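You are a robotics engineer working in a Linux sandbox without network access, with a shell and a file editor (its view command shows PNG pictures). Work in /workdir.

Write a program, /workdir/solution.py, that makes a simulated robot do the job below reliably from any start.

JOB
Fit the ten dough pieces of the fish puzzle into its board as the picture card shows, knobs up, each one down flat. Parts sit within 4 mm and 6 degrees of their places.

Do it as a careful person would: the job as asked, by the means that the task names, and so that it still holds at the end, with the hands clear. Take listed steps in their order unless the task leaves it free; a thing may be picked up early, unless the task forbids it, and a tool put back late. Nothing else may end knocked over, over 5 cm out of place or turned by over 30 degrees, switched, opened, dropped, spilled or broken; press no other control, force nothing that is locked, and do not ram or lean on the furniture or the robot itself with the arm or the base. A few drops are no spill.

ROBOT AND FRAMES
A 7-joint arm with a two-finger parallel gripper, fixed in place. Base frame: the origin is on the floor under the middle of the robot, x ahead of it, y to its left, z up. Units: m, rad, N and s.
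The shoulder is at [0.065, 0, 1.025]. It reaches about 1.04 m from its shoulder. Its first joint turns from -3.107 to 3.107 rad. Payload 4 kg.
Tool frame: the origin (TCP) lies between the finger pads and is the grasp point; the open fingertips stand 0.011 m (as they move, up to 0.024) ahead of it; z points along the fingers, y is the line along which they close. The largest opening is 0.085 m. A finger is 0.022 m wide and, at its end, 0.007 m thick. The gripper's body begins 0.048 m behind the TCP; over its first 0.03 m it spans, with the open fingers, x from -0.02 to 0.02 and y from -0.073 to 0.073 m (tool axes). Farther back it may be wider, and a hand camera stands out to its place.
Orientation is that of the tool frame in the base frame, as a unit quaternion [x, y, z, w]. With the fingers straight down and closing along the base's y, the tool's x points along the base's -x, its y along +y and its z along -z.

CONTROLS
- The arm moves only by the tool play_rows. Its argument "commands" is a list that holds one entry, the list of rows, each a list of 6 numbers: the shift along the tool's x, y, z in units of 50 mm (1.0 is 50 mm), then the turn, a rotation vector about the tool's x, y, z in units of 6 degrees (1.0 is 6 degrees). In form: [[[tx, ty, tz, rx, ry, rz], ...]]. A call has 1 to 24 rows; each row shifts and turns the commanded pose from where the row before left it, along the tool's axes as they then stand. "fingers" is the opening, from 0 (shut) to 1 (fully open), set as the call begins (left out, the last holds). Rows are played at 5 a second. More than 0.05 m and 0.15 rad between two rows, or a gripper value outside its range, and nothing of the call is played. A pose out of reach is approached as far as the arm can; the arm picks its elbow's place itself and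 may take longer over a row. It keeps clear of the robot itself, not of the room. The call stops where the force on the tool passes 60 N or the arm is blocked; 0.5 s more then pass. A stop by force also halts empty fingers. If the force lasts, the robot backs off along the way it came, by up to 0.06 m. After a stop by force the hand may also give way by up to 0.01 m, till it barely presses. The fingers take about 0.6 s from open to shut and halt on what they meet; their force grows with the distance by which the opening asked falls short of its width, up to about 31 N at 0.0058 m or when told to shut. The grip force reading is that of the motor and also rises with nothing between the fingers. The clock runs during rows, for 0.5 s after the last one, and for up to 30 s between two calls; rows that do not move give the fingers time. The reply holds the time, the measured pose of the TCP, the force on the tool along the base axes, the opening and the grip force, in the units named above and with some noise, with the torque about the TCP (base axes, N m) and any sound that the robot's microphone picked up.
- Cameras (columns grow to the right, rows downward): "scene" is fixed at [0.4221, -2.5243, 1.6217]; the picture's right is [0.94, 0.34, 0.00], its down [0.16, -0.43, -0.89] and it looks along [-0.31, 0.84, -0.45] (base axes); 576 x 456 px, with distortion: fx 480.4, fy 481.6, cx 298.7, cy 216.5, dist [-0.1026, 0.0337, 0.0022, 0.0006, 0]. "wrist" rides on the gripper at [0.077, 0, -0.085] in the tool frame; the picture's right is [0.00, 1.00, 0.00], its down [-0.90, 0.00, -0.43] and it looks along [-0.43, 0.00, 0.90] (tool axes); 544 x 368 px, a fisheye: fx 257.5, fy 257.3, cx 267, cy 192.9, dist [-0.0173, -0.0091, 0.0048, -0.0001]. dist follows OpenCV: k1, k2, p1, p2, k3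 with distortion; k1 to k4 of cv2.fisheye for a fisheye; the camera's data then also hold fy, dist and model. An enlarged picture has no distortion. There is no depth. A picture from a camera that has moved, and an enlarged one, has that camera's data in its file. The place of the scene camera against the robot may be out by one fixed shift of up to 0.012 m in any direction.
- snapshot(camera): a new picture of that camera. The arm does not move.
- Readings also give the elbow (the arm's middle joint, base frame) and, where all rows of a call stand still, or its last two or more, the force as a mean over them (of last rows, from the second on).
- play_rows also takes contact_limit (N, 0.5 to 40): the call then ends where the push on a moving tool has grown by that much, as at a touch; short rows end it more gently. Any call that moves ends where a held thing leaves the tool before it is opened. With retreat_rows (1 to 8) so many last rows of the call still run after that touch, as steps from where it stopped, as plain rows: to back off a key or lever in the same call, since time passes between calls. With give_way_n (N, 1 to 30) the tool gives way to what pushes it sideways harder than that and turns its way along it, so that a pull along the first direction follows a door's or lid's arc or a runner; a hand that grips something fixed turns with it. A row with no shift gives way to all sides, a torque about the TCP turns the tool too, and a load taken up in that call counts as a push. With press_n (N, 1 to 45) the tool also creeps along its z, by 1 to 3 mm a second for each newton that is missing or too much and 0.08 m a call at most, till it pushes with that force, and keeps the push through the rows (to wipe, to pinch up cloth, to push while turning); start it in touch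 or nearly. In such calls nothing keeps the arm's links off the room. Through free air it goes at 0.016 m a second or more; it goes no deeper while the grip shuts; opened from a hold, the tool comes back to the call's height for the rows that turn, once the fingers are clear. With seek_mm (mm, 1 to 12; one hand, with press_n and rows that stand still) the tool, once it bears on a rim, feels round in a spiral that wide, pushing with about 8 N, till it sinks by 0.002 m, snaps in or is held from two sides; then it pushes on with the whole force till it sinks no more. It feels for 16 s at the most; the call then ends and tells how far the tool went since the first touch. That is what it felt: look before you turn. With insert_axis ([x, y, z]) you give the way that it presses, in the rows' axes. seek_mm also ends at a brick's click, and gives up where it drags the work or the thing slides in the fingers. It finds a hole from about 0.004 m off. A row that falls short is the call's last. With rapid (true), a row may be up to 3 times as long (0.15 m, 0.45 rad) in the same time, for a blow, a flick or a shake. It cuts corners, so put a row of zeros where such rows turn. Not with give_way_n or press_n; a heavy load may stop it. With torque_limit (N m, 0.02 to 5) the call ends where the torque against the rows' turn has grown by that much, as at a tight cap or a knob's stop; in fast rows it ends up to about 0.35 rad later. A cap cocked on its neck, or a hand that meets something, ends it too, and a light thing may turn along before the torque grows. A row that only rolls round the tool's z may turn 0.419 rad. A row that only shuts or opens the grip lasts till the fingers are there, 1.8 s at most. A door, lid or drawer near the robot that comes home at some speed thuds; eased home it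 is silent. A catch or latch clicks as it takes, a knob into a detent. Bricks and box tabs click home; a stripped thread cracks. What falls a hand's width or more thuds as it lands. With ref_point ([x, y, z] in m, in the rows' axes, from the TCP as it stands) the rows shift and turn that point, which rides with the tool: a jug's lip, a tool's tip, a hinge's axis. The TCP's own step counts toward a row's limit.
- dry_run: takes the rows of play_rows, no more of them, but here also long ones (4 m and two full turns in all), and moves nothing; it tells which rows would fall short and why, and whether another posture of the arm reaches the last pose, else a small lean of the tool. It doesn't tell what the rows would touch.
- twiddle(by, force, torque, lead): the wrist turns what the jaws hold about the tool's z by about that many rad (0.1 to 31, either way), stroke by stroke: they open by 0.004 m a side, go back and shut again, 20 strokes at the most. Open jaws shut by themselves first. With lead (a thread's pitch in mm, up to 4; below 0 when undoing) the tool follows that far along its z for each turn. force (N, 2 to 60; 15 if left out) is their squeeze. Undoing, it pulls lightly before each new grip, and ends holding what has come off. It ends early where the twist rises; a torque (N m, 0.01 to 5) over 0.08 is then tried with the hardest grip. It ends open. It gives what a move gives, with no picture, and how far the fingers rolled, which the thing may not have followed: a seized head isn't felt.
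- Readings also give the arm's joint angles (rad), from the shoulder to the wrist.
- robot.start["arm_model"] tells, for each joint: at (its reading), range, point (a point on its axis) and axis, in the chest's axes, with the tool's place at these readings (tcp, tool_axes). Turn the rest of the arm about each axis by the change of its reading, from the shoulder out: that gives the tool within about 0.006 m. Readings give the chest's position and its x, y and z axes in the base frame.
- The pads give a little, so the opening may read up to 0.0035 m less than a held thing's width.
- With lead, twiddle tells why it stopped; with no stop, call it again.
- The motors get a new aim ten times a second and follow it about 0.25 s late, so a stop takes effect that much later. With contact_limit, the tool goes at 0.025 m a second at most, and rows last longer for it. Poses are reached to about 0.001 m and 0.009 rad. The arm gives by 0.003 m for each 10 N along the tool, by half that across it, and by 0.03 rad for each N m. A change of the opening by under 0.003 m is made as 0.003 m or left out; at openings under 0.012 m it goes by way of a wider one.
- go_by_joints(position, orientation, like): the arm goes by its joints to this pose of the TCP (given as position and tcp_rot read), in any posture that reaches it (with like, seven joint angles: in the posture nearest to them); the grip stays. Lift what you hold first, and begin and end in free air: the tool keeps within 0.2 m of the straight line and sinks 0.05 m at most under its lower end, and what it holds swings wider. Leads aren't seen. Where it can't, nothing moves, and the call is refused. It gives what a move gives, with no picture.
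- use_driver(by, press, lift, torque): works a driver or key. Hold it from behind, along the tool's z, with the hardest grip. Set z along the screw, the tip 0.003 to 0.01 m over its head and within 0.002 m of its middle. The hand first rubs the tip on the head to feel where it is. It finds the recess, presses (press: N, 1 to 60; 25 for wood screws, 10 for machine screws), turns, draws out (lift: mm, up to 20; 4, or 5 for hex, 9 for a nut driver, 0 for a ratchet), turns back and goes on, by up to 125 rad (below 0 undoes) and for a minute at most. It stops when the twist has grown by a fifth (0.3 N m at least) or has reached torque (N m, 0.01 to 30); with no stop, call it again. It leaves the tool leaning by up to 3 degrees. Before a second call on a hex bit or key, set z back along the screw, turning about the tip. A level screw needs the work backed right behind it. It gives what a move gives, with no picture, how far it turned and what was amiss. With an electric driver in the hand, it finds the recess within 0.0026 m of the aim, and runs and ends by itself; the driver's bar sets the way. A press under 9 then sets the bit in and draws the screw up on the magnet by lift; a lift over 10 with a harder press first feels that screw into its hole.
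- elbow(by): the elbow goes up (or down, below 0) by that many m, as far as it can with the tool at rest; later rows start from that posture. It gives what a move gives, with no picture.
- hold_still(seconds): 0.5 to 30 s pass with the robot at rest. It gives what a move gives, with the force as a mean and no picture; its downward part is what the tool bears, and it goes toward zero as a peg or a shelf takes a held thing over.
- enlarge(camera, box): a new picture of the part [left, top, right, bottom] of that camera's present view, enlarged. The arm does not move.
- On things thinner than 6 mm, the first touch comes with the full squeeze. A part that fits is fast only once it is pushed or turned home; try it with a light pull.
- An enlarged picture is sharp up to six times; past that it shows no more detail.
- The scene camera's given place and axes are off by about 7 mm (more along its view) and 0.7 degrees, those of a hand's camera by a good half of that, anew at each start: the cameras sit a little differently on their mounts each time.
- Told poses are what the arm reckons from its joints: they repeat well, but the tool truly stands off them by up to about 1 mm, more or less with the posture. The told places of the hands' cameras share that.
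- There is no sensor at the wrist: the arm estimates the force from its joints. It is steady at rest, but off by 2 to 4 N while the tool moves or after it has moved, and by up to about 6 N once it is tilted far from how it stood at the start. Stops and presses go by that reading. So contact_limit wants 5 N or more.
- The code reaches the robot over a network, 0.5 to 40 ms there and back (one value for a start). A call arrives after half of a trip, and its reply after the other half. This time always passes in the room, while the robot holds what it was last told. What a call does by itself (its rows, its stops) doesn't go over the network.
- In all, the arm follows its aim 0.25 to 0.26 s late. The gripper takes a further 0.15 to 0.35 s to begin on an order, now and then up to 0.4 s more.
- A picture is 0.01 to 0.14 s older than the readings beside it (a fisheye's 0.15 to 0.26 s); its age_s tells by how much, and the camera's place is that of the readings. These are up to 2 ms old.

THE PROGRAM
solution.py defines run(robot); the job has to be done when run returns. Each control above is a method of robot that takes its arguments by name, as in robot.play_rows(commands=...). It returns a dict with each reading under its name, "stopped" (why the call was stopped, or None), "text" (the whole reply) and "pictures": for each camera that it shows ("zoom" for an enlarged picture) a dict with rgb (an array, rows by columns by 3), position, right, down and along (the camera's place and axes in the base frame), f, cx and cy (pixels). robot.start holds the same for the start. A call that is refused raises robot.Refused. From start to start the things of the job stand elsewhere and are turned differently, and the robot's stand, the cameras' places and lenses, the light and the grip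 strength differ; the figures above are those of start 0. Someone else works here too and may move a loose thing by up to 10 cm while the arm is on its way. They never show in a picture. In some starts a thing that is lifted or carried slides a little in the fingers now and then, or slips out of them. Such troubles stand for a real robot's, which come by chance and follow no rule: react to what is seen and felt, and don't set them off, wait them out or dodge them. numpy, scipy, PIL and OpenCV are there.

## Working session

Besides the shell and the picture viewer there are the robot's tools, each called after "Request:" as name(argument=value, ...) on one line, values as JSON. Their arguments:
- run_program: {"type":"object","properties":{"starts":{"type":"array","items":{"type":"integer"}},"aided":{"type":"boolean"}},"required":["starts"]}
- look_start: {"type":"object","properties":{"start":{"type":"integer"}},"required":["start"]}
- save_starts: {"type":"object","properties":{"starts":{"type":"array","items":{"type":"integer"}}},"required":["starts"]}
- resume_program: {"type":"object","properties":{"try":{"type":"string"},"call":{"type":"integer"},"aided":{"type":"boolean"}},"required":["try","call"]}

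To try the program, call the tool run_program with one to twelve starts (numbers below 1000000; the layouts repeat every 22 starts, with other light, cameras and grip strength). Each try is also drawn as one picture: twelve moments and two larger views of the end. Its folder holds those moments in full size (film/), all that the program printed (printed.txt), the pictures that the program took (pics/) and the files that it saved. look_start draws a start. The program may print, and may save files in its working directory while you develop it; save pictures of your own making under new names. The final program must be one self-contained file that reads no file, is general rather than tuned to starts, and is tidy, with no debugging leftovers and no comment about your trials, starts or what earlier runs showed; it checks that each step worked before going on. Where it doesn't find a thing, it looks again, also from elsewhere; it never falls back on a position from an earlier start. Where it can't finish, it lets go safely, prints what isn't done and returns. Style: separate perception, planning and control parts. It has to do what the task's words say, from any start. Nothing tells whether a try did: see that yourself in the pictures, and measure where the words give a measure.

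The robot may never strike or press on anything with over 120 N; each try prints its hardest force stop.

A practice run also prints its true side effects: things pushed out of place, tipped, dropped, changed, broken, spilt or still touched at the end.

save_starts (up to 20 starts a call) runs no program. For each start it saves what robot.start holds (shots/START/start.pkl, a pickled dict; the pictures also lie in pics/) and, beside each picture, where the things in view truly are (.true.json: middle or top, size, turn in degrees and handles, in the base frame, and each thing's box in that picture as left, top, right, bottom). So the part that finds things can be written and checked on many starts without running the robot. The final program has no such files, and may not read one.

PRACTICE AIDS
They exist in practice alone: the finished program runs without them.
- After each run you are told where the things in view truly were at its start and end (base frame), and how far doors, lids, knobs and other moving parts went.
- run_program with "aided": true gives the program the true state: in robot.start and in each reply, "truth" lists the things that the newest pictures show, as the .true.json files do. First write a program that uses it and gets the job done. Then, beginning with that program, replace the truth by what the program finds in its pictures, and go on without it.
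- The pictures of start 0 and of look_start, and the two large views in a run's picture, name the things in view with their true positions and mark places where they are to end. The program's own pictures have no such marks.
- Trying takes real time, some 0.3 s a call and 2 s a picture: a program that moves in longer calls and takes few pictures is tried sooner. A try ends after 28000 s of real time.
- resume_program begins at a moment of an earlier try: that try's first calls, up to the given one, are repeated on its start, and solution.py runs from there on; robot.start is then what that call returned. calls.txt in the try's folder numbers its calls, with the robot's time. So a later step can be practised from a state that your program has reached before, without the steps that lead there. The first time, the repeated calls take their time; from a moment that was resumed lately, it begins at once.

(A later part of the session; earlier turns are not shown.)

```bash
cd /workdir && cat src/d_control.py
```

```text
# ======================================================================
# Control
# ======================================================================

MOST_ROWS = 24
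ROW_UNITS = np.repeat([50 * MM, 6 * DEG], 3)
FULL_OPENING = 85 * MM
OPEN = 28 * MM           # around a knob
RELEASE = 23 * MM        # among the other knobs
PINCH = 10.9 * MM        # on a knob; adjusted from grip to grip
KNOB_STIFFNESS = 1800    # N/m; how the grip force grows as the opening asked shrinks
CREEP_TIME = 3.0         # s; so long the dough gives between the fingers
LEAST_GRIP = 1.0         # N; below it nothing is held
SAFE_GRIP = 1.8          # N; enough for a carry
GOOD_GRIP = 3.8          # N; firm, and still less than dents the dough


class Arm:
    """Moves the hand from stance to stance and works the fingers."""

    def __init__(self, robot, planner):
        self.robot, self.planner = robot, planner
        self.readings = robot.start
        self.stance = planner.stance_of(self.pose())

    def pose(self):
        return tool_pose(self.readings)

    def opening(self):
        return self.readings["grip_width"]

    def grips(self):
        return self.readings["grip_force"] > LEAST_GRIP and 4 * MM < self.opening() < 17 * MM

    def command(self, control, **arguments):
        try:
            self.readings = control(**arguments)
        except self.robot.Refused as refusal:
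            self.abandon(Refusal(f"the robot refused a move ({refusal})"))
        if self.readings["stopped"]:
            print("   STOP", self.readings["grip_width"], self.readings["grip_force"], self.readings["force"], self.readings["position"])  #D
            self.abandon(Setback(f"a move was cut short ({self.readings['stopped']})"))

    def abandon(self, setback):
        self.stance = self.planner.stance_of(self.pose())
        raise setback

    def play(self, rows, **options):
        self.command(self.robot.play_rows, commands=[rows.tolist()], **options)

    def swing(self, pose, posture):
        self.command(self.robot.go_by_joints, position=pose[:3, 3].tolist(), like=list(posture),
                     orientation=Rotation.from_matrix(pose[:3, :3]).as_quat().tolist())

    def rest(self, seconds=0.4, **options):
        self.play(np.zeros((round(5 * seconds), 6)), **options)

    def fingers(self, opening):
        self.rest(0.2, fingers=float(opening / FULL_OPENING))

    def pinch(self, opening):
        """Closes the fingers on dough until it has stopped giving.  Returns how often they jolted meanwhile."""
        for jolts in range(4):
            with suppress(Setback):
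                if not jolts:
                    self.fingers(opening)
                    print("   pinch", round(opening * 1e3, 2), self.opening(), self.readings["grip_force"])  #D
                self.rest(CREEP_TIME)
                print("   steady", self.opening(), self.readings["grip_force"])  #D
                return jolts
        raise Setback("the fingers do not come to rest")

    def expect(self, pose):
        error = difference(self.pose(), pose)
        if np.linalg.norm(error[:3]) > 12 * MM or np.linalg.norm(error[3:]) > 5 * DEG:
            self.abandon(Shortfall("the arm fell short of its aim"))

    def follow(self, way, step, angle, **options):
        """Goes through stances in rows of at most `step` and `angle`."""
        poses = []
        for start, end in zip([self.stance] + way, way):
            count = int(max(np.divide(start.gap(end), (step, angle)))) + 1
            poses += [start.toward(end, share).pose() for share in np.arange(1, count + 1) / count]
        for first in range(0, len(poses), MOST_ROWS):
            leg = [self.pose()] + poses[first:first + MOST_ROWS]
            changes = [difference(np.linalg.inv(pose) @ following, np.eye(4)) for pose, following in zip(leg, leg[1:])]
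            self.play(changes / ROW_UNITS, **options)
            self.expect(leg[-1])
        self.stance = way[-1]

    def settle(self, goal):
        """Makes a short, exact move and comes to rest."""
        try:
            self.swing(goal.pose(), self.readings["joint angles"])
        except Refusal:
            print("   REFUSED settle")  #D
            self.follow([goal], 8 * MM, 2 * DEG)
        self.stance = goal
        self.rest()
        self.expect(goal.pose())

    def rise(self, height):
        if self.stance.point[2] < height - MM:
            self.follow([self.stance.level(height)], 12 * MM, 2 * DEG)

    def folded(self):
        joints = self.readings["joint angles"]
        return joints[5] < 0 or abs(joints[2]) > 1.8 or abs(joints[4]) > 2.4

    def unfold(self):
        """Brings the arm back into its usual posture, high over the table."""
        print("   UNFOLD", self.readings["joint angles"])  #D
        home, posture = self.planner.home()
        with suppress(Setback):
            self.follow(self.planner.route(self.stance, self.stance.at(home.point)), 35 * MM, 7 * DEG)
        self.swing(home.pose(), posture)
        self.stance = home

    def cross(self, goal, height, laden):
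        """Follows the planned way to a stance, and puts the elbow up again whenever it has swung aside."""
        pace = (20 * MM, 4.5 * DEG) if laden else (35 * MM, 7 * DEG)
        way = self.planner.route(self.stance, goal.level(max(goal.point[2], height)))
        for stop in self.planner.stages(self.stance, way):
            self.follow([stop], *pace)
            print("   travel", len(way), np.round(difference(self.pose(), stop.pose()) * K, 1), self.readings["joint angles"])  #D
            if np.linalg.norm(self.planner.raised_elbow(self.pose())[1] - self.readings["elbow"]) > 0.06:
                self.command(self.robot.elbow, by=0.2)
        if goal.point[2] < height:
            self.follow([goal], *pace)
        self.settle(goal)

    def travel(self, goal, height, laden):
        """Goes to a stance, keeping at least at a height.  An empty arm that falls short unfolds and tries again."""
        self.rise(height)
        for afresh in [False] if laden else [self.folded(), True]:
            if afresh:
                self.unfold()
            with suppress(Shortfall):
                return self.cross(goal, height, laden)
            print("   SHORT", self.readings["joint angles"], [line for line in self.readings["text"].split("\n") if "short" in line])  #D
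        self.planner.missed.append(goal)
        raise Setback("the arm does not get there")


class Job:
    """The steps of the job, each one checked by the camera."""

    ATTEMPTS = 12    # carries of one piece

    def __init__(self, robot):
        self.scene = Scene()
        self.camera = Camera(robot, lambda: self.arm.readings)
        self.planner = Planner(robot.start, self.scene, self.camera.in_tool)
        self.arm = Arm(robot, self.planner)
        self.attempts = dict.fromkeys(PIECES, 0)
        self.pinches = [PINCH]      # estimates of the opening that gives a good grip
        self.tighter = dict.fromkeys(PIECES, 0.0)
        self.shunned = {piece: [] for piece in PIECES}
        self.last_seen = {}

    def travel_height(self):
        hold, droop = self.scene.hold, 0
        if hold and tipped(self.held_pose()):
            droop = 2 * hold.piece.radius - KNOB_MIDDLE
        elif hold:
            droop = hold.piece.radius * np.sin(lean_of(self.held_pose()))
        return self.scene.tallest() + TRAVEL_RISE + droop

    def go(self, stance):
        self.arm.travel(stance, self.travel_height(), laden=self.scene.hold is not None)

    def look(self, point, radius):
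        return self.camera.close(self.arm.pose(), point, radius)

    def look_down(self, point, distance, radius, slant=0.0, aside=0.0):
        self.go(self.planner.lookout(point, distance, self.arm.stance, slant, aside))
        return self.look(point, radius)

    # ---- finding things ----

    def first_sight(self):
        """Roughly where the table is; if it isn't in view, looks round for it."""
        turns = [0, 90 * DEG, -90 * DEG]
        while (table := find_table([self.camera.wide(rebalance=True)], self.planner.shoulder)) is None:
            if not turns:
                raise Setback("the table was not found")
            self.go(self.planner.facing(self.arm.stance.point, turns.pop(0), 15 * DEG))
        return table

    def find_work(self, least_views):
        """Finds the table, the board and the card.  Each view is aimed by what the earlier ones have shown."""
        scene, views = self.scene, []
        table = self.first_sight() if scene.table is None else scene.table
        self.arm.fingers(OPEN)
        for place in OVERVIEWS:
            self.go(self.planner.overview(table, place))
            views.append(self.camera.wide(rebalance=not views))
            seen = find_table(views, self.planner.shoulder)
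            table = scene.table = table if seen is None else seen
            if scene.board is None and not scene.find_board(views[-1]):
                continue
            if (card := find_card(views, table, scene.board)) is not None:
                scene.card = card
                print("   table", table[:2, 3], yaw_of(table) / DEG, "card", card[:2, 3], yaw_of(card) / DEG)  #D
                if len(views) >= least_views:
                    return
        if scene.board is None:
            raise Setback("the board was not found")

    def watch_board(self, view):
        """Updates the board from a view; if it has been moved, finds it again and returns false."""
        if self.scene.track_board(view):
            return True
        wide = self.camera.wide()
        if self.scene.track_board(wide):
            return True
        if not self.scene.find_board(wide):
            if self.scene.hold:
                raise Setback("the board is not where it was")
            for place in OVERVIEWS:
                self.go(self.planner.overview(self.scene.table, place))
                if self.scene.find_board(self.camera.wide()):
                    break
        return False

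    def calibrate(self):
        """Measures how the camera sits on the hand, from views of the board."""
        scene = self.scene
        for _ in range(4):
            views, fits = [], []
            for stance in self.planner.calibration_stances():
                self.go(stance)
                view = self.look(scene.board[:3, 3], 0.13)
                fit = scene.fit_board(view, scene.board, 10, 6, (14, 8, 4, 2, 1))
                print("   cal", np.round(fit.params * K, 1), round(fit.support, 2), fit.length)  #D
                if fit.support < 0.6 or fit.length < 100:
                    self.watch_board(view)
                    break
                views.append(view)
                fits.append(fit)
            else:
                mount, board, misfit = solve_mount(views, fits)
                print("   mount", np.round(difference(mount, np.eye(4)) * K, 2), np.round(board[:3, 3], 4), round(misfit, 2))  #D
                if misfit < 2.5:
                    self.camera.mount, scene.board, scene.height = mount, board, board[2, 3]
                    return
                scene.board = fits[-1].pose
        raise Setback("the views of the board do not agree")

    def examine(self, colour, point):
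        """Takes a close look at a patch of colour, and from more sides if it doesn't lie flat on the table."""
        scene = self.scene
        above = self.look_down(point, 0.2, 0.11)
        patch = scene.patch_near(above, colour, point)
        if patch is None:
            return
        point = patch.mean(0)
        if scene.board_gap(point) > 0.02 and scene.identify(above, colour, point):
            return
        scene.track_board(above)
        views = [above, self.look_down(point, 0.2, 0.1, slant=25 * DEG)]
        if scene.triangulate(views, colour, point):
            return
        views.append(self.look_down(point, 0.2, 0.1, slant=25 * DEG, aside=110 * DEG))
        if not scene.find_tumbled(views, colour, point):
            scene.strays.append((colour, point))

    def spot(self):
        """Looks for the missing pieces from where the hand is.  Returns the patches of colour that stay unclear."""
        scene, view = self.scene, self.camera.wide()
        unclear = []
        for colour in dict.fromkeys(piece.colour for piece in scene.missing()):
            for patch in scene.patches(view, colour, scene.table[:3, 3], 0.56, 3 * MM):
                point = patch.mean(0)
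                if scene.lacks(colour) and not (
                        scene.board_gap(point) > 0.02 and scene.identify(self.look(point, 0.06), colour, point)):
                    unclear.append((colour, point))
        return unclear

    def search(self):
        """Looks for the missing pieces, first where they were last seen and then all over the table."""
        scene, planner = self.scene, self.planner
        nearby = [planner.lookout(self.last_seen[piece], 0.28, self.arm.stance)
                  for piece in scene.missing() if piece in self.last_seen]
        scene.strays, examined = [], []
        for number, stance in enumerate(nearby + [planner.overview(scene.table, place) for place in OVERVIEWS]):
            if not scene.missing():
                return
            self.go(stance)
            unclear = self.spot()
            for colour, point in unclear if nearby or number > 1 else []:
                if scene.lacks(colour) and sum(np.linalg.norm(point - other) < 0.03 for other in examined) < 2:
                    examined.append(point)
                    self.examine(colour, point)

    def inspect(self, piece, pose):
        """Checks from above that a piece lies flat at a pose."""
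        scene = self.scene
        scene.forget(piece)
        scene.loose[piece], self.last_seen[piece] = pose, pose[:3, 3]
        local = np.linalg.inv(scene.board) @ pose
        view = self.look_down(pose[:3, 3] + PIECE_TOP * UP, 0.18, 0.09)
        if scene.board_gap(pose[:3, 3]) == 0:
            self.watch_board(view)
            pose = scene.board @ local
        sighting = scene.sight_flat(view, piece, pose)
        if sighting:
            scene.record(piece, sighting)
        else:
            scene.forget(piece)
            self.examine(piece.colour, pose[:3, 3] + PIECE_TOP * UP)

    # ---- handling a piece ----

    def squeeze(self, piece):
        """Closes the fingers on a knob, and learns from the force how far to close them next time."""
        width = min(self.scene.width(piece, self.scene.pinched[piece]) + 0.03, 1)
        opening = width * (np.mean(self.pinches) - self.tighter[piece])
        jolted = self.arm.pinch(opening)
        force = self.arm.readings["grip_force"]
        if not jolted and width == 1 and not self.tighter[piece] and LEAST_GRIP < force < 2 * GOOD_GRIP:
            self.pinches.append(opening + (force - GOOD_GRIP) / KNOB_STIFFNESS)
        if force < SAFE_GRIP:
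            self.tighter[piece] += 0 if jolted else (1.5 - force / SAFE_GRIP) * MM
            raise Setback("the grip is too weak")

    def pick(self, piece, stance):
        """Pinches a piece's knob, measures how it sits in the fingers, and lifts it."""
        scene, arm = self.scene, self.arm
        point = self.last_seen[piece] = scene.loose[piece][:3, 3]
        self.go(stance.raised(SPOT_HEIGHT))
        arm.fingers(OPEN)
        if not scene.track_loose(self.look(point + PIECE_TOP * UP, 0.07), piece):
            scene.forget(piece)
            raise Setback("it is not where it was")
        pose = scene.loose[piece]
        arm.settle(stance.at(knob_of(pose)))
        scene.pinched[piece] = arm.pose()[:3, 1] @ pose[:3, :3]
        try:
            self.squeeze(piece)
            if not scene.take_hold(self.look(point + PIECE_TOP * UP, 0.065), piece):
                raise Setback("it is not between the fingers")
        except Setback as setback:
            print(f"The {piece.name}: {setback}.")
            self.release()
            self.inspect(piece, pose)
            return False
        arm.rise(max(self.travel_height(), arm.stance.point[2] + 0.04))
        return True

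    def held_pose(self):
        return self.arm.pose() @ self.scene.hold.pose

    def bring(self, goal, rise):
        """Moves the held piece to a height over a level pose."""
        self.arm.settle(self.arm.stance.moving(self.scene.hold, frame(rise * UP) @ goal))

    def release(self):
        self.arm.fingers(RELEASE)
        self.arm.rest()
        self.scene.hold = None
        self.arm.rise(self.travel_height())

    def lay_down(self, stance, goal):
        """Puts the held piece on the table."""
        scene, piece = self.scene, self.scene.hold.piece
        self.go(stance.level(self.travel_height()))
        scene.track_hold(self.look(self.held_pose()[:3, 3], 0.075))
        self.bring(goal, 0.03)
        self.bring(goal, piece.radius * np.sin(lean_of(self.held_pose())) + 0.5 * MM)
        self.release()
        self.inspect(piece, goal)

    def align(self, aside):
        """Brings the held piece just over its seat, shifted by `aside`, and returns that seat."""
        scene, piece = self.scene, self.scene.hold.piece
        for _ in range(7):
            held = self.held_pose()
            view = self.look((held[:3, 3] + carry_points(scene.board, piece.place[:3, 3])) / 2, 0.095)
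            if scene.track_hold(view) is None:
                raise Setback("it is not seen in the fingers")
            if not self.watch_board(view):
                stance = self.arm.stance.moving(scene.hold, scene.board @ piece.place)
                if not np.isfinite(self.planner.strain(stance)):
                    raise Setback("its seat is out of reach with this grip")
                self.go(stance.level(self.travel_height()))
                continue
            scene.track_seated(view)
            seat = frame(aside) @ scene.board @ best_seat(piece, scene.hold.shape, scene)
            held = self.held_pose()
            slide = np.linalg.norm(knob_of(held) - self.arm.stance.point)
            askew = abs(held[:3, 2] @ hand_axes(view.tool)[:, 1])
            error = difference(held, frame(HOVER * UP) @ seat)
            print("   align", np.round(error * K, 2), "seat", np.round(difference(np.linalg.inv(scene.board) @ seat, piece.place) * K, 2)[[0, 1, 5]], "slide %.1f" % (slide * 1e3), self.arm.readings["grip_force"])  #D
            if slide > 5 * MM or askew > 3 * DEG or lean_of(held) > 12 * DEG:
                raise Setback("it has slid in the fingers")
            miss = np.linalg.norm(error[:2]) + abs(error[5]) * piece.radius + abs(error[2]) / 4
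            if miss > 0.8 * MM:
                self.bring(seat, HOVER)
            if miss < 1.5 * MM:
                return seat
        raise Setback("it does not come to rest over its seat")

    def seat(self, stance):
        """Lowers the held piece into its seat.  If it catches on an edge, tries again farther from that side."""
        scene, arm, piece = self.scene, self.arm, self.scene.hold.piece
        self.go(stance.level(self.travel_height()))
        aside = np.zeros(3)
        for _ in range(3):
            seat = self.align(aside)
            over, hold = arm.stance, scene.hold
            self.bring(seat, 5.5 * MM)
            lifted = scene.track_hold(self.look(seat[:3, 3] + PIECE_TOP * UP, 0.065))
            print("   half down", lifted, arm.readings["grip_force"], arm.readings["force"])  #D
            if lifted is None or lifted < 1.5 * MM:
                scene.hold = hold    # it was seen better above the board's shade
                self.bring(seat, 0.3 * MM)
                print("   floor", np.round(difference(self.held_pose(), seat) * K, 2), np.round(difference(np.linalg.inv(scene.board) @ self.held_pose(), piece.place) * K, 2)[[0, 1, 5]], np.round(np.linalg.inv(arm.pose())[:3] @ np.r_[knob_of(self.held_pose()), 1] * 1e3, 2))  #D
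                self.release()
                self.inspect(piece, seat)
                return
            aside += 0.6 * MM * unit(self.held_pose()[:3, 2] * (1, 1, 0))
            arm.settle(over.raised(8 * MM))
        raise Setback("it catches on an edge")

    def pick_by_faces(self, piece, carry):
        """Pinches the raised edge of a piece that has tipped over."""
        scene, arm = self.scene, self.arm
        pose = scene.loose[piece]
        self.last_seen[piece] = pose[:3, 3]
        arm.fingers(OPEN + 18 * MM * np.sin(abs(lean_of(pose) - lean_of(carry.stopover))))
        self.go(carry.start.backed(SPOT_HEIGHT))
        scene.forget(piece)
        arm.follow([carry.start, carry.end], 5 * MM, 2 * DEG, contact_limit=8)
        scene.pinched[piece] = UP
        print("   edge", np.round(np.array(carry.start[1:]) / DEG), round(lean_of(pose) / DEG))  #D
        arm.pinch(scene.width(piece, UP) * np.mean(self.pinches) * PIECE_TOP / (2 * KNOB_RADIUS))
        if not arm.grips():
            raise Setback("its edge is not between the fingers")
        scene.hold = Hold(piece, np.linalg.inv(arm.pose()) @ carry.stopover, scene.shapes[piece])

    def tip_back(self):
        """Stands a piece that is held by its faces on the table at a slant, and lets it sink down flat."""
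        arm, piece = self.arm, self.scene.hold.piece
        stance = self.planner.tipping_back(arm.stance)
        self.go(stance)
        self.last_seen[piece] = np.r_[self.held_pose()[:2, 3], self.scene.height]
        arm.fingers(RELEASE)
        self.scene.hold = None
        arm.follow([stance.backed(SPOT_HEIGHT)], 4 * MM, 2 * DEG)

    def set_aside(self):
        self.arm.rise(self.travel_height())
        if tipped(self.held_pose()):
            self.tip_back()
        else:
            self.lay_down(*self.planner.setting_down(self.arm.stance))

    def set_down_here(self):
        """Lowers the held piece until it rests on what is below."""
        with suppress(Setback):
            self.arm.follow([self.arm.stance.level(self.scene.height + KNOB_MIDDLE)], 4 * MM, 2 * DEG, contact_limit=5)
        self.release()

    def recover(self):
        """After a setback, lays down what is still held and gets the hand clear."""
        scene, arm = self.scene, self.arm
        for unload in (self.set_aside, self.set_aside, self.set_down_here, self.release):
            try:
                arm.rest()
                if scene.hold:
                    self.last_seen[scene.hold.piece] = np.r_[arm.stance.point[:2], scene.height]
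                if scene.hold and arm.grips():
                    unload()
                else:
                    self.release()
                return
            except Setback as setback:
                print(f"While recovering, {setback}.")

    # ---- the whole job ----

    def next_carry(self):
        """The piece to move next and its carry: first what isn't flat on the table, then what is easiest."""
        scene = self.scene
        waiting = [piece for piece in scene.loose if self.attempts[piece] < self.ATTEMPTS]
        in_the_way = [piece for piece in waiting if not scene.on_table(piece)]
        for group in (in_the_way, waiting):
            carries = [(piece, self.planner.carry(piece, self.shunned[piece])) for piece in group]
            carries = [(piece, carry) for piece, carry in carries
                       if carry and (carry.stopover is not None or not scene.blocked(piece))]
            if carries:
                return min(carries, key=lambda entry: entry[1].cost - 2 * scene.loose[entry[0]][2, 3] / PIECE_TOP)
        return None, None

    def move(self, piece, carry):
        if tipped(self.scene.loose[piece]):
            self.pick_by_faces(piece, carry)
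            self.set_aside()
        elif self.pick(piece, carry.start):
            if carry.stopover is None:
                self.shunned[piece].append(self.scene.pinched[piece])
                self.seat(carry.end)
            else:
                self.lay_down(carry.end, carry.stopover)

    def fit_pieces(self):
        """Carries pieces until all that can be found are seated.  If one won't go in, checks the others."""
        while True:
            self.search()
            piece, carry = self.next_carry()
            if piece is None:
                return
            self.attempts[piece] += 1
            print("CARRY", piece.name, round(carry.cost, 1), round(carry.start.tilt / DEG), carry.stopover is not None, "t", self.arm.readings["t"])  #D
            try:
                self.move(piece, carry)
            except Setback as setback:
                print(f"The {piece.name}: {setback}.")
                self.recover()
            if piece not in self.scene.seated and self.attempts[piece] % 3 == 0:
                self.check_board()

    def check_board(self):
        """Looks at the whole board once more from high over it, and closely at each piece that is in doubt."""
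        scene = self.scene
        for _ in range(2):
            centre = scene.board[:3, 3]
            self.go(self.planner.lookout(centre, 0.27, self.planner.facing(centre)))
            if self.watch_board(self.look(centre, 0.15)):
                break
        unsure = {}
        for piece, local in scene.seated.items():
            pose = scene.board @ local
            sighting = scene.sight_flat(self.look(pose[:3, 3] + PIECE_TOP * UP, 0.06), piece, pose)
            if not (sighting and scene.in_place(piece, sighting.pose)):
                unsure[piece] = local
        for piece, local in unsure.items():
            self.inspect(piece, scene.board @ local)

    def run(self):
        """Works in rounds.  If pieces are left, the next round surveys the table afresh, from more places."""
        calibrated = False
        for least_views in range(2, 6):
            try:
                self.scene.loose.clear()
                self.find_work(least_views)
                if not calibrated:
                    self.calibrate()
                    calibrated = True
                self.fit_pieces()
                self.check_board()
                if len(self.scene.seated) == len(PIECES):
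                    break
            except Setback as setback:
                print(f"Setback: {setback}.")
                self.recover()
        left = [piece.name for piece in PIECES if piece not in self.scene.seated]
        print(f"Not in place: {', '.join(left)}." if left else "All ten pieces are down flat in their places.")


def run(robot):
    Job(robot).run()
```

```bash
cd /workdir && cat src/b3_scene.py
```

```text
# A piece as fitted to a picture: its pose, how it is squashed, and the fit itself.
Sighting = namedtuple("Sighting", "pose shape fit")
# The piece in the fingers: its pose in the tool frame and its shape there.
Hold = namedtuple("Hold", "piece pose shape")


def spread_of(shift, rise, lean, yaw, squashing=0.0):
    """Allowances for a piece's fit, from millimetres, degrees and a share of its width."""
    return np.r_[np.array([shift, shift, rise]) * MM, np.array([lean, lean, yaw]) * DEG, squashing]


class Scene:
    """What is known of the table and the things on it."""

    def __init__(self):
        self.height = TABLE_HEIGHT
        self.table = self.card = self.board = self.hold = None
        self.loose = {}     # poses in the base frame
        self.seated = {}    # poses in the board's frame
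        self.strays = []    # colour and place of each patch that could not be told
        self.shapes = {piece: np.eye(4) for piece in PIECES}
        self.pinched = {piece: np.zeros(3) for piece in PIECES}   # the last grip's line, in the piece's frame

    def missing(self):
        return [piece for piece in PIECES if piece not in self.loose and piece not in self.seated
                and not (self.hold and self.hold.piece is piece)]

    def lacks(self, colour):
        return any(piece.colour == colour for piece in self.missing())

    def lying(self):
        """The pose in the base frame of each piece that is known and not held."""
        return {**self.loose, **{piece: self.board @ pose for piece, pose in self.seated.items()}}

    def forget(self, piece):
        self.loose.pop(piece, None)
        self.seated.pop(piece, None)

    def forms(self, piece):
        """The shapes that a piece may have: as last seen, dented by its last grip, or as it was made."""
        if not self.pinched[piece].any():
            return [self.shapes[piece]]
        return [self.shapes[piece] + squash(self.pinched[piece], dent) for dent in (0, 0.08, 0.16)] + [np.eye(4)]

    def width(self, piece, direction):
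        """The share of its width along a direction that a piece has kept."""
        return np.linalg.norm(self.shapes[piece][:3, :3] @ direction)

    def board_gap(self, point):
        """How far a point is from the board, seen from above."""
        local = carry_points(np.linalg.inv(self.board), point)[:2]
        return np.linalg.norm(np.maximum(abs(local) - BOARD_HALF, 0))

    def on_table(self, piece):
        return piece.lies_flat(self.loose[piece], self.height)

    def tallest(self):
        """The height of the highest knob or corner of a piece that is not held, or of a seated one's knob."""
        tops = [carry_points(pose, np.r_[piece.corners, [KNOB_TOP * UP]])[:, 2].max()
                for piece, pose in self.loose.items()]
        return max(tops + [self.height + RECESS_FLOOR + KNOB_TOP])

    def blocked(self, piece):
        """Whether another piece, known or not, may lie on a piece's seat."""
        seat = carry_outline(self.board @ piece.place, piece.outline)
        discs = [(point, 40 * MM) for colour, point in self.strays if self.lacks(colour)]
        discs += [(pose[:3, 3], other.radius) for other, pose in self.loose.items()
                  if other is not piece and not self.on_table(other)]
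        return any(depth_in(seat, [centre[:2]])[0] > -radius for centre, radius in discs)

    def solids(self, view, but=None):
        """All that may hide something in a view, apart from one piece."""
        bodies = {piece: pose @ self.shapes[piece] for piece, pose in self.lying().items()}
        if self.hold:
            bodies[self.hold.piece] = view.tool @ self.hold.pose @ self.hold.shape
        solids = [solid for piece, pose in bodies.items() if piece is not but
                  for solid in piece_solids(piece, pose)]
        return solids + self.card_solids()

    def card_solids(self):
        return [] if self.card is None else [card_solid(self.card)]

    def rim_feature(self, views, piece, pose, rim):
        """The rim of a piece at a pose, which its own knob, the board and other things may hide."""
        solids = {view: self.solids(view, but=piece) + [knob_solid(pose)] for view in views}
        return Feature(rim, piece.colour,
                       lambda view, points: view.hidden(points, solids[view]) | view.sunken(points, self.board))

    # ---- the board ----

    def fit_board(self, view, guess, shift, rise, reaches):
        """The board with its seated pieces near a guess; `shift` and `rise` (mm) say how far off that may be."""
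        level = flat(*guess[:2, 3], self.height, yaw_of(guess))
        spread = np.array([shift, shift, rise, 3 * rise, 3 * rise, 5 * shift]) * MM
        solids = self.solids(view)
        rims = [Feature(BOARD_RIM, "wood", lambda _, points: view.hidden(points, solids))]
        rims += [self.rim_feature([view], piece, self.board @ pose, piece.rim.carried(pose @ self.shapes[piece]))
                 for piece, pose in self.seated.items()]
        return fit_outline([view], rims, lambda step: nudged(level, step), spread, reaches)

    def track_board(self, view):
        """Updates the board from a view; false if it isn't where it was."""
        fit = self.fit_board(view, self.board, 1.5, 0.7, (4, 2, 1))
        print("   board", np.round(difference(fit.pose, self.board) * K, 2), round(fit.support, 2), fit.length)  #D
        if fit.support < 0.5 or fit.length < 25:
            return False
        self.board = fit.pose
        return True

    def find_board(self, view):
        """Searches a wide view for the board."""
        known, self.seated = self.seated, {}
        centre = np.r_[self.table[:2, 3], self.height]
        match = match_board(view, centre, 0.5, np.arange(0, 360, 5) * DEG, self.solids(view))
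        self.seated, before, self.board = known, self.board, match.pose
        fit = self.fit_board(view, match.pose, 12, 2, (16, 10, 5, 3, 2))
        print("   find board", round(match.score, 2), round(fit.support, 2), fit.length)  #D
        found = match.score > 0.25 and fit.support > 0.55 and fit.length > 120
        self.board = fit.pose if found else before
        return found

    # ---- the pieces ----

    def fit_piece(self, views, piece, pose, shape, spread, reaches, with_knob=False):
        """A piece near a pose.  It shifts and turns about its knob, along the hand's level axes."""
        axes, knob = hand_axes(views[0].tool), knob_of(pose)
        narrower = squash(self.pinched[piece], 1.0)

        def rigid(params):
            return frame(knob + axes @ params[:3], turn(axes @ params[3:6])) @ frame(-knob) @ pose

        features = [self.rim_feature(views, piece, pose, piece.rim)]
        if with_knob:
            features.append(Feature(KNOB, "wood", lambda view, points: view.hidden(points, self.solids(view, piece))))
        fit = fit_outline(views, features, lambda params: rigid(params) @ (shape + params[6] * narrower),
                          spread, reaches)
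        return Sighting(rigid(fit.params), shape + fit.params[6] * narrower, fit)

    def patches(self, view, colour, centre, half, cell):
        """The patches of a colour on the table that no known piece explains."""
        chart = Chart([view], np.r_[centre[:2], self.height + PIECE_TOP], half, cell, self.card_solids())
        known = [prism(pose, grown(piece.outline, 4 * MM), -5 * MM, PIECE_TOP + 4 * MM)
                 for piece, pose in self.lying().items() if piece.colour == colour]
        painted_line = max(round(7 * MM / cell), 3)
        patches = [patch[~view.hidden(patch, known)] for patch in chart.patches(colour, 2e-4, bridge=painted_line)]
        to_table = np.linalg.inv(self.table)
        return [patch for patch in patches if len(patch) * cell ** 2 > 2e-4
                and (abs(carry_points(to_table, patch.mean(0))[:2]) - TABLE_HALF < 0.01).all()]

    def patch_near(self, view, colour, point):
        return min(self.patches(view, colour, point, 0.11, MM),
                   key=lambda patch: np.linalg.norm(patch.mean(0) - point), default=None)

    def guesses(self, view, colour, point):
        """The likely pieces, level poses and shapes for a patch of colour whose top is at a point."""
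        for piece in PIECES:
            if piece.colour == colour and piece not in self.seated:
                for shape in self.forms(piece):
                    outline = carry_outline(shape, piece.outline)
                    matches = match_piece(view, outline, colour, point - PIECE_TOP * UP, self.card_solids())
                    for match in matches[:4]:
                        if match.score > max(0.2, matches[0].score - 0.15):
                            yield piece, match.pose, shape

    def accept(self, sightings, views):
        """Records the best of some sightings if it shows most of an outline and has no close rival."""
        def quality(entry):
            piece, sighting = entry
            return sighting.fit.length / (len(views) * len(piece.rim.upper)), sighting.fit.support

        sightings = sorted(sightings, key=lambda entry: -sum(quality(entry)))
        print("   accept", [(e[0].name, round(yaw_of(e[1].pose) / DEG), *np.round(quality(e), 2).tolist()) for e in sightings[:3]])  #D
        if not sightings:
            return None
        piece, sighting = sightings[0]
        covered, support = quality(sightings[0])
        rivals = [sum(quality((other, rival))) for other, rival in sightings
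                  if other is not piece or abs(difference(rival.pose, sighting.pose)[5]) > 20 * DEG]
        if support < 0.75 or covered < (0.65 if len(views) == 1 else 0.3):
            return None
        if max(rivals, default=0) > covered + support - 0.15:
            return None
        self.record(piece, sighting)
        return piece

    def identify(self, view, colour, point):
        """Finds which piece lies flat on the table at a point, and how."""
        return self.accept([
            (piece, self.fit_piece([view], piece, pose, shape, spread_of(4, 0, 0, 8, 0.04), (5, 3, 1.5)))
            for piece, pose, shape in self.guesses(view, colour, point)], [view])

    def fit_leaning(self, views, piece, pose, shape):
        """A piece near a pose, at any height and lean."""
        rough = self.fit_piece(views, piece, pose, shape, spread_of(5, 8, 15, 10, 0.03), (10, 7, 5), with_knob=True)
        return self.fit_piece(views, piece, rough.pose, rough.shape, spread_of(3, 5, 8, 5, 0.02), (5, 3, 2, 1.5),
                              with_knob=True)

    def triangulate(self, views, colour, point):
        """Finds which piece lies knob up at a point, at any height; the first view is from above."""
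        eye = views[0].eye
        tops = [point + (eye - point) * rise / (eye - point)[2] for rise in np.array([0, 10, 20, 30]) * MM]
        return self.accept([(piece, self.fit_leaning(views, piece, pose, shape))
                            for top in tops for piece, pose, shape in self.guesses(views[0], colour, top)], views)

    def knob_misfit(self, views, piece, pose):
        """The share of a knob's axis at which the views show something other than wood."""
        points = carry_points(pose, np.arange(15, 33, 2)[:, None] * MM * UP)
        body = prism(pose, piece.outline, 0, PIECE_TOP)
        return np.mean([(classify(view.sample(view.pixels(points)[None])[0], view.ceiling) != LABEL["wood"])
                        & ~view.hidden(points, self.solids(view) + [body]) for view in views])

    def find_tumbled(self, views, colour, point):
        """Finds which piece is at a point, in whatever attitude."""
        patches = [self.patch_near(view, colour, point) for view in views]
        eyes = np.array([view.eye for view, patch in zip(views, patches) if patch is not None])
        patches = [patch for patch in patches if patch is not None]
        if len(patches) < 2:
            return None
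        options = [(match.score - 4 * self.knob_misfit(views, piece, match.pose), piece, match.pose, shape)
                   for piece in self.missing() if piece.colour == colour for shape in self.forms(piece)
                   for match in match_solid(eyes, patches, carry_points(shape, piece.corners))]
        score, piece, pose, shape = max(options, key=lambda option: option[0])
        print("   tumbled", piece.name, round(score, 2), np.round(pose[:3, 3], 3), np.round(pose[:3, 2], 2), round(lean_of(pose) / DEG))  #D
        if not tipped(pose):
            return self.accept([(piece, self.fit_leaning(views, piece, pose, shape))], views)
        if score < -3.5 or carry_points(pose, piece.corners)[:, 2].min() < self.height - 8 * MM:
            return None
        self.loose[piece] = pose
        return piece

    def in_place(self, piece, pose):
        """Whether a piece at a pose is down flat in its seat."""
        local = np.linalg.inv(self.board) @ pose
        distance, angle = piece.offset(local)
        return piece.lies_flat(local, RECESS_FLOOR) and distance < 3 * MM and angle < 4.5 * DEG

    def record(self, piece, sighting):
        """Notes a piece as seated or as loose."""
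        self.forget(piece)
        pose, self.shapes[piece] = sighting.pose, sighting.shape
        if self.in_place(piece, pose):
            local = np.linalg.inv(self.board) @ pose
            self.seated[piece] = flat(*local[:2, 3], RECESS_FLOOR, yaw_of(local))
        elif piece.lies_flat(pose, self.height):
            self.loose[piece] = flat(*pose[:2, 3], self.height, yaw_of(pose))
        else:
            self.loose[piece] = pose

    def track_loose(self, view, piece):
        """Updates a loose piece; false if it isn't there.  On the board, shade may hide more of its outline."""
        sighting = self.fit_piece([view], piece, self.loose[piece], self.shapes[piece],
                                  spread_of(3, 0, 0, 4.5), (7.5, 4, 2, 1))
        print("   loose", show(sighting), np.round(np.diag(sighting.shape), 2))  #D
        if sighting.fit.support < (0.7 if self.on_table(piece) else 0.55) or sighting.fit.length < 25:
            return False
        self.loose[piece] = sighting.pose
        return True

    def track_seated(self, view):
        """Updates the seated pieces that a view shows well."""
        for piece, pose in self.seated.items():
            sighting = self.fit_piece([view], piece, self.board @ pose, self.shapes[piece],
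                                      spread_of(0.3, 0, 0, 0.4), (1.5, 1))
            if sighting.fit.support > 0.7 and sighting.fit.length > 25:
                print("   neighbour", piece.name, show(sighting))  #D
                self.seated[piece] = np.linalg.inv(self.board) @ sighting.pose

    def take_hold(self, view, piece):
        """Measures a piece that has just been pinched and still rests where it lay."""
        pose = self.loose[piece]
        shape = self.shapes[piece] + squash(self.pinched[piece], GRIP_SQUASH)
        sighting = self.fit_piece([view], piece, pose, shape, spread_of(1.5, 0.2, 0.3, 3, 0.05), (5, 3, 2, 1))
        print("   pinched", show(sighting))  #D
        if sighting.fit.support < 0.6 or sighting.fit.length < 20:
            return False
        self.forget(piece)
        self.hold = Hold(piece, np.linalg.inv(view.tool) @ sighting.pose, sighting.shape)
        return True

    def track_hold(self, view):
        """Updates the held piece.  Returns how far any part of its rim has been pushed up, or None if unseen."""
        piece, pose = self.hold.piece, view.tool @ self.hold.pose
        sighting = self.fit_piece([view], piece, pose, self.hold.shape, spread_of(0.3, 0, 0, 0.6, 0.015), (2, 1))
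        print("   held", show(sighting))  #D
        shift = np.linalg.norm(sighting.fit.params[:2])
        if sighting.fit.support < 0.8 or shift > 0.5 * MM:
            sliding = np.r_[np.array([3, 0.4, 3]) * MM, np.array([3, 10, 4]) * DEG, 0.02]
            rough = self.fit_piece([view], piece, pose, self.hold.shape, sliding, (10, 6, 3, 2))
            sighting = self.fit_piece([view], piece, rough.pose, rough.shape, sliding, (4, 3, 2, 1), with_knob=True)
            print("   slid", show(rough), np.round(sighting.fit.params * np.r_[K, 100], 1), round(sighting.fit.support, 2), sighting.fit.extra)  #D
        if sighting.fit.support < 0.6 or sighting.fit.length < 15:
            return None
        self.hold = Hold(piece, np.linalg.inv(view.tool) @ sighting.pose, sighting.shape)
        return (carry_points(sighting.pose, piece.rim.upper) - carry_points(pose, piece.rim.upper))[:, 2].max()

    def sight_flat(self, view, piece, pose):
        """Measures a piece that should lie flat at a pose, from above; None if it doesn't."""
        for shape in self.forms(piece):
            level = self.fit_piece([view], piece, pose, shape, spread_of(2, 0, 0, 3, 0.04), (6, 3))
            sighting = self.fit_piece([view], piece, level.pose, level.shape, spread_of(3, 4, 8, 2, 0.02), (4, 2, 1),
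                                      with_knob=True)
            print("   confirm", piece.name, show(level), show(sighting))  #D
            fit = sighting.fit
            if fit.support > 0.65 and fit.length > 0.25 * len(piece.rim.upper) and fit.extra >= 8:
                if not piece.lies_flat(sighting.pose, pose[2, 3]):
                    return None
                return self.fit_piece([view], piece, level.pose, level.shape, spread_of(1, 0, 0, 2, 0.02), (2, 1))
        return None
```

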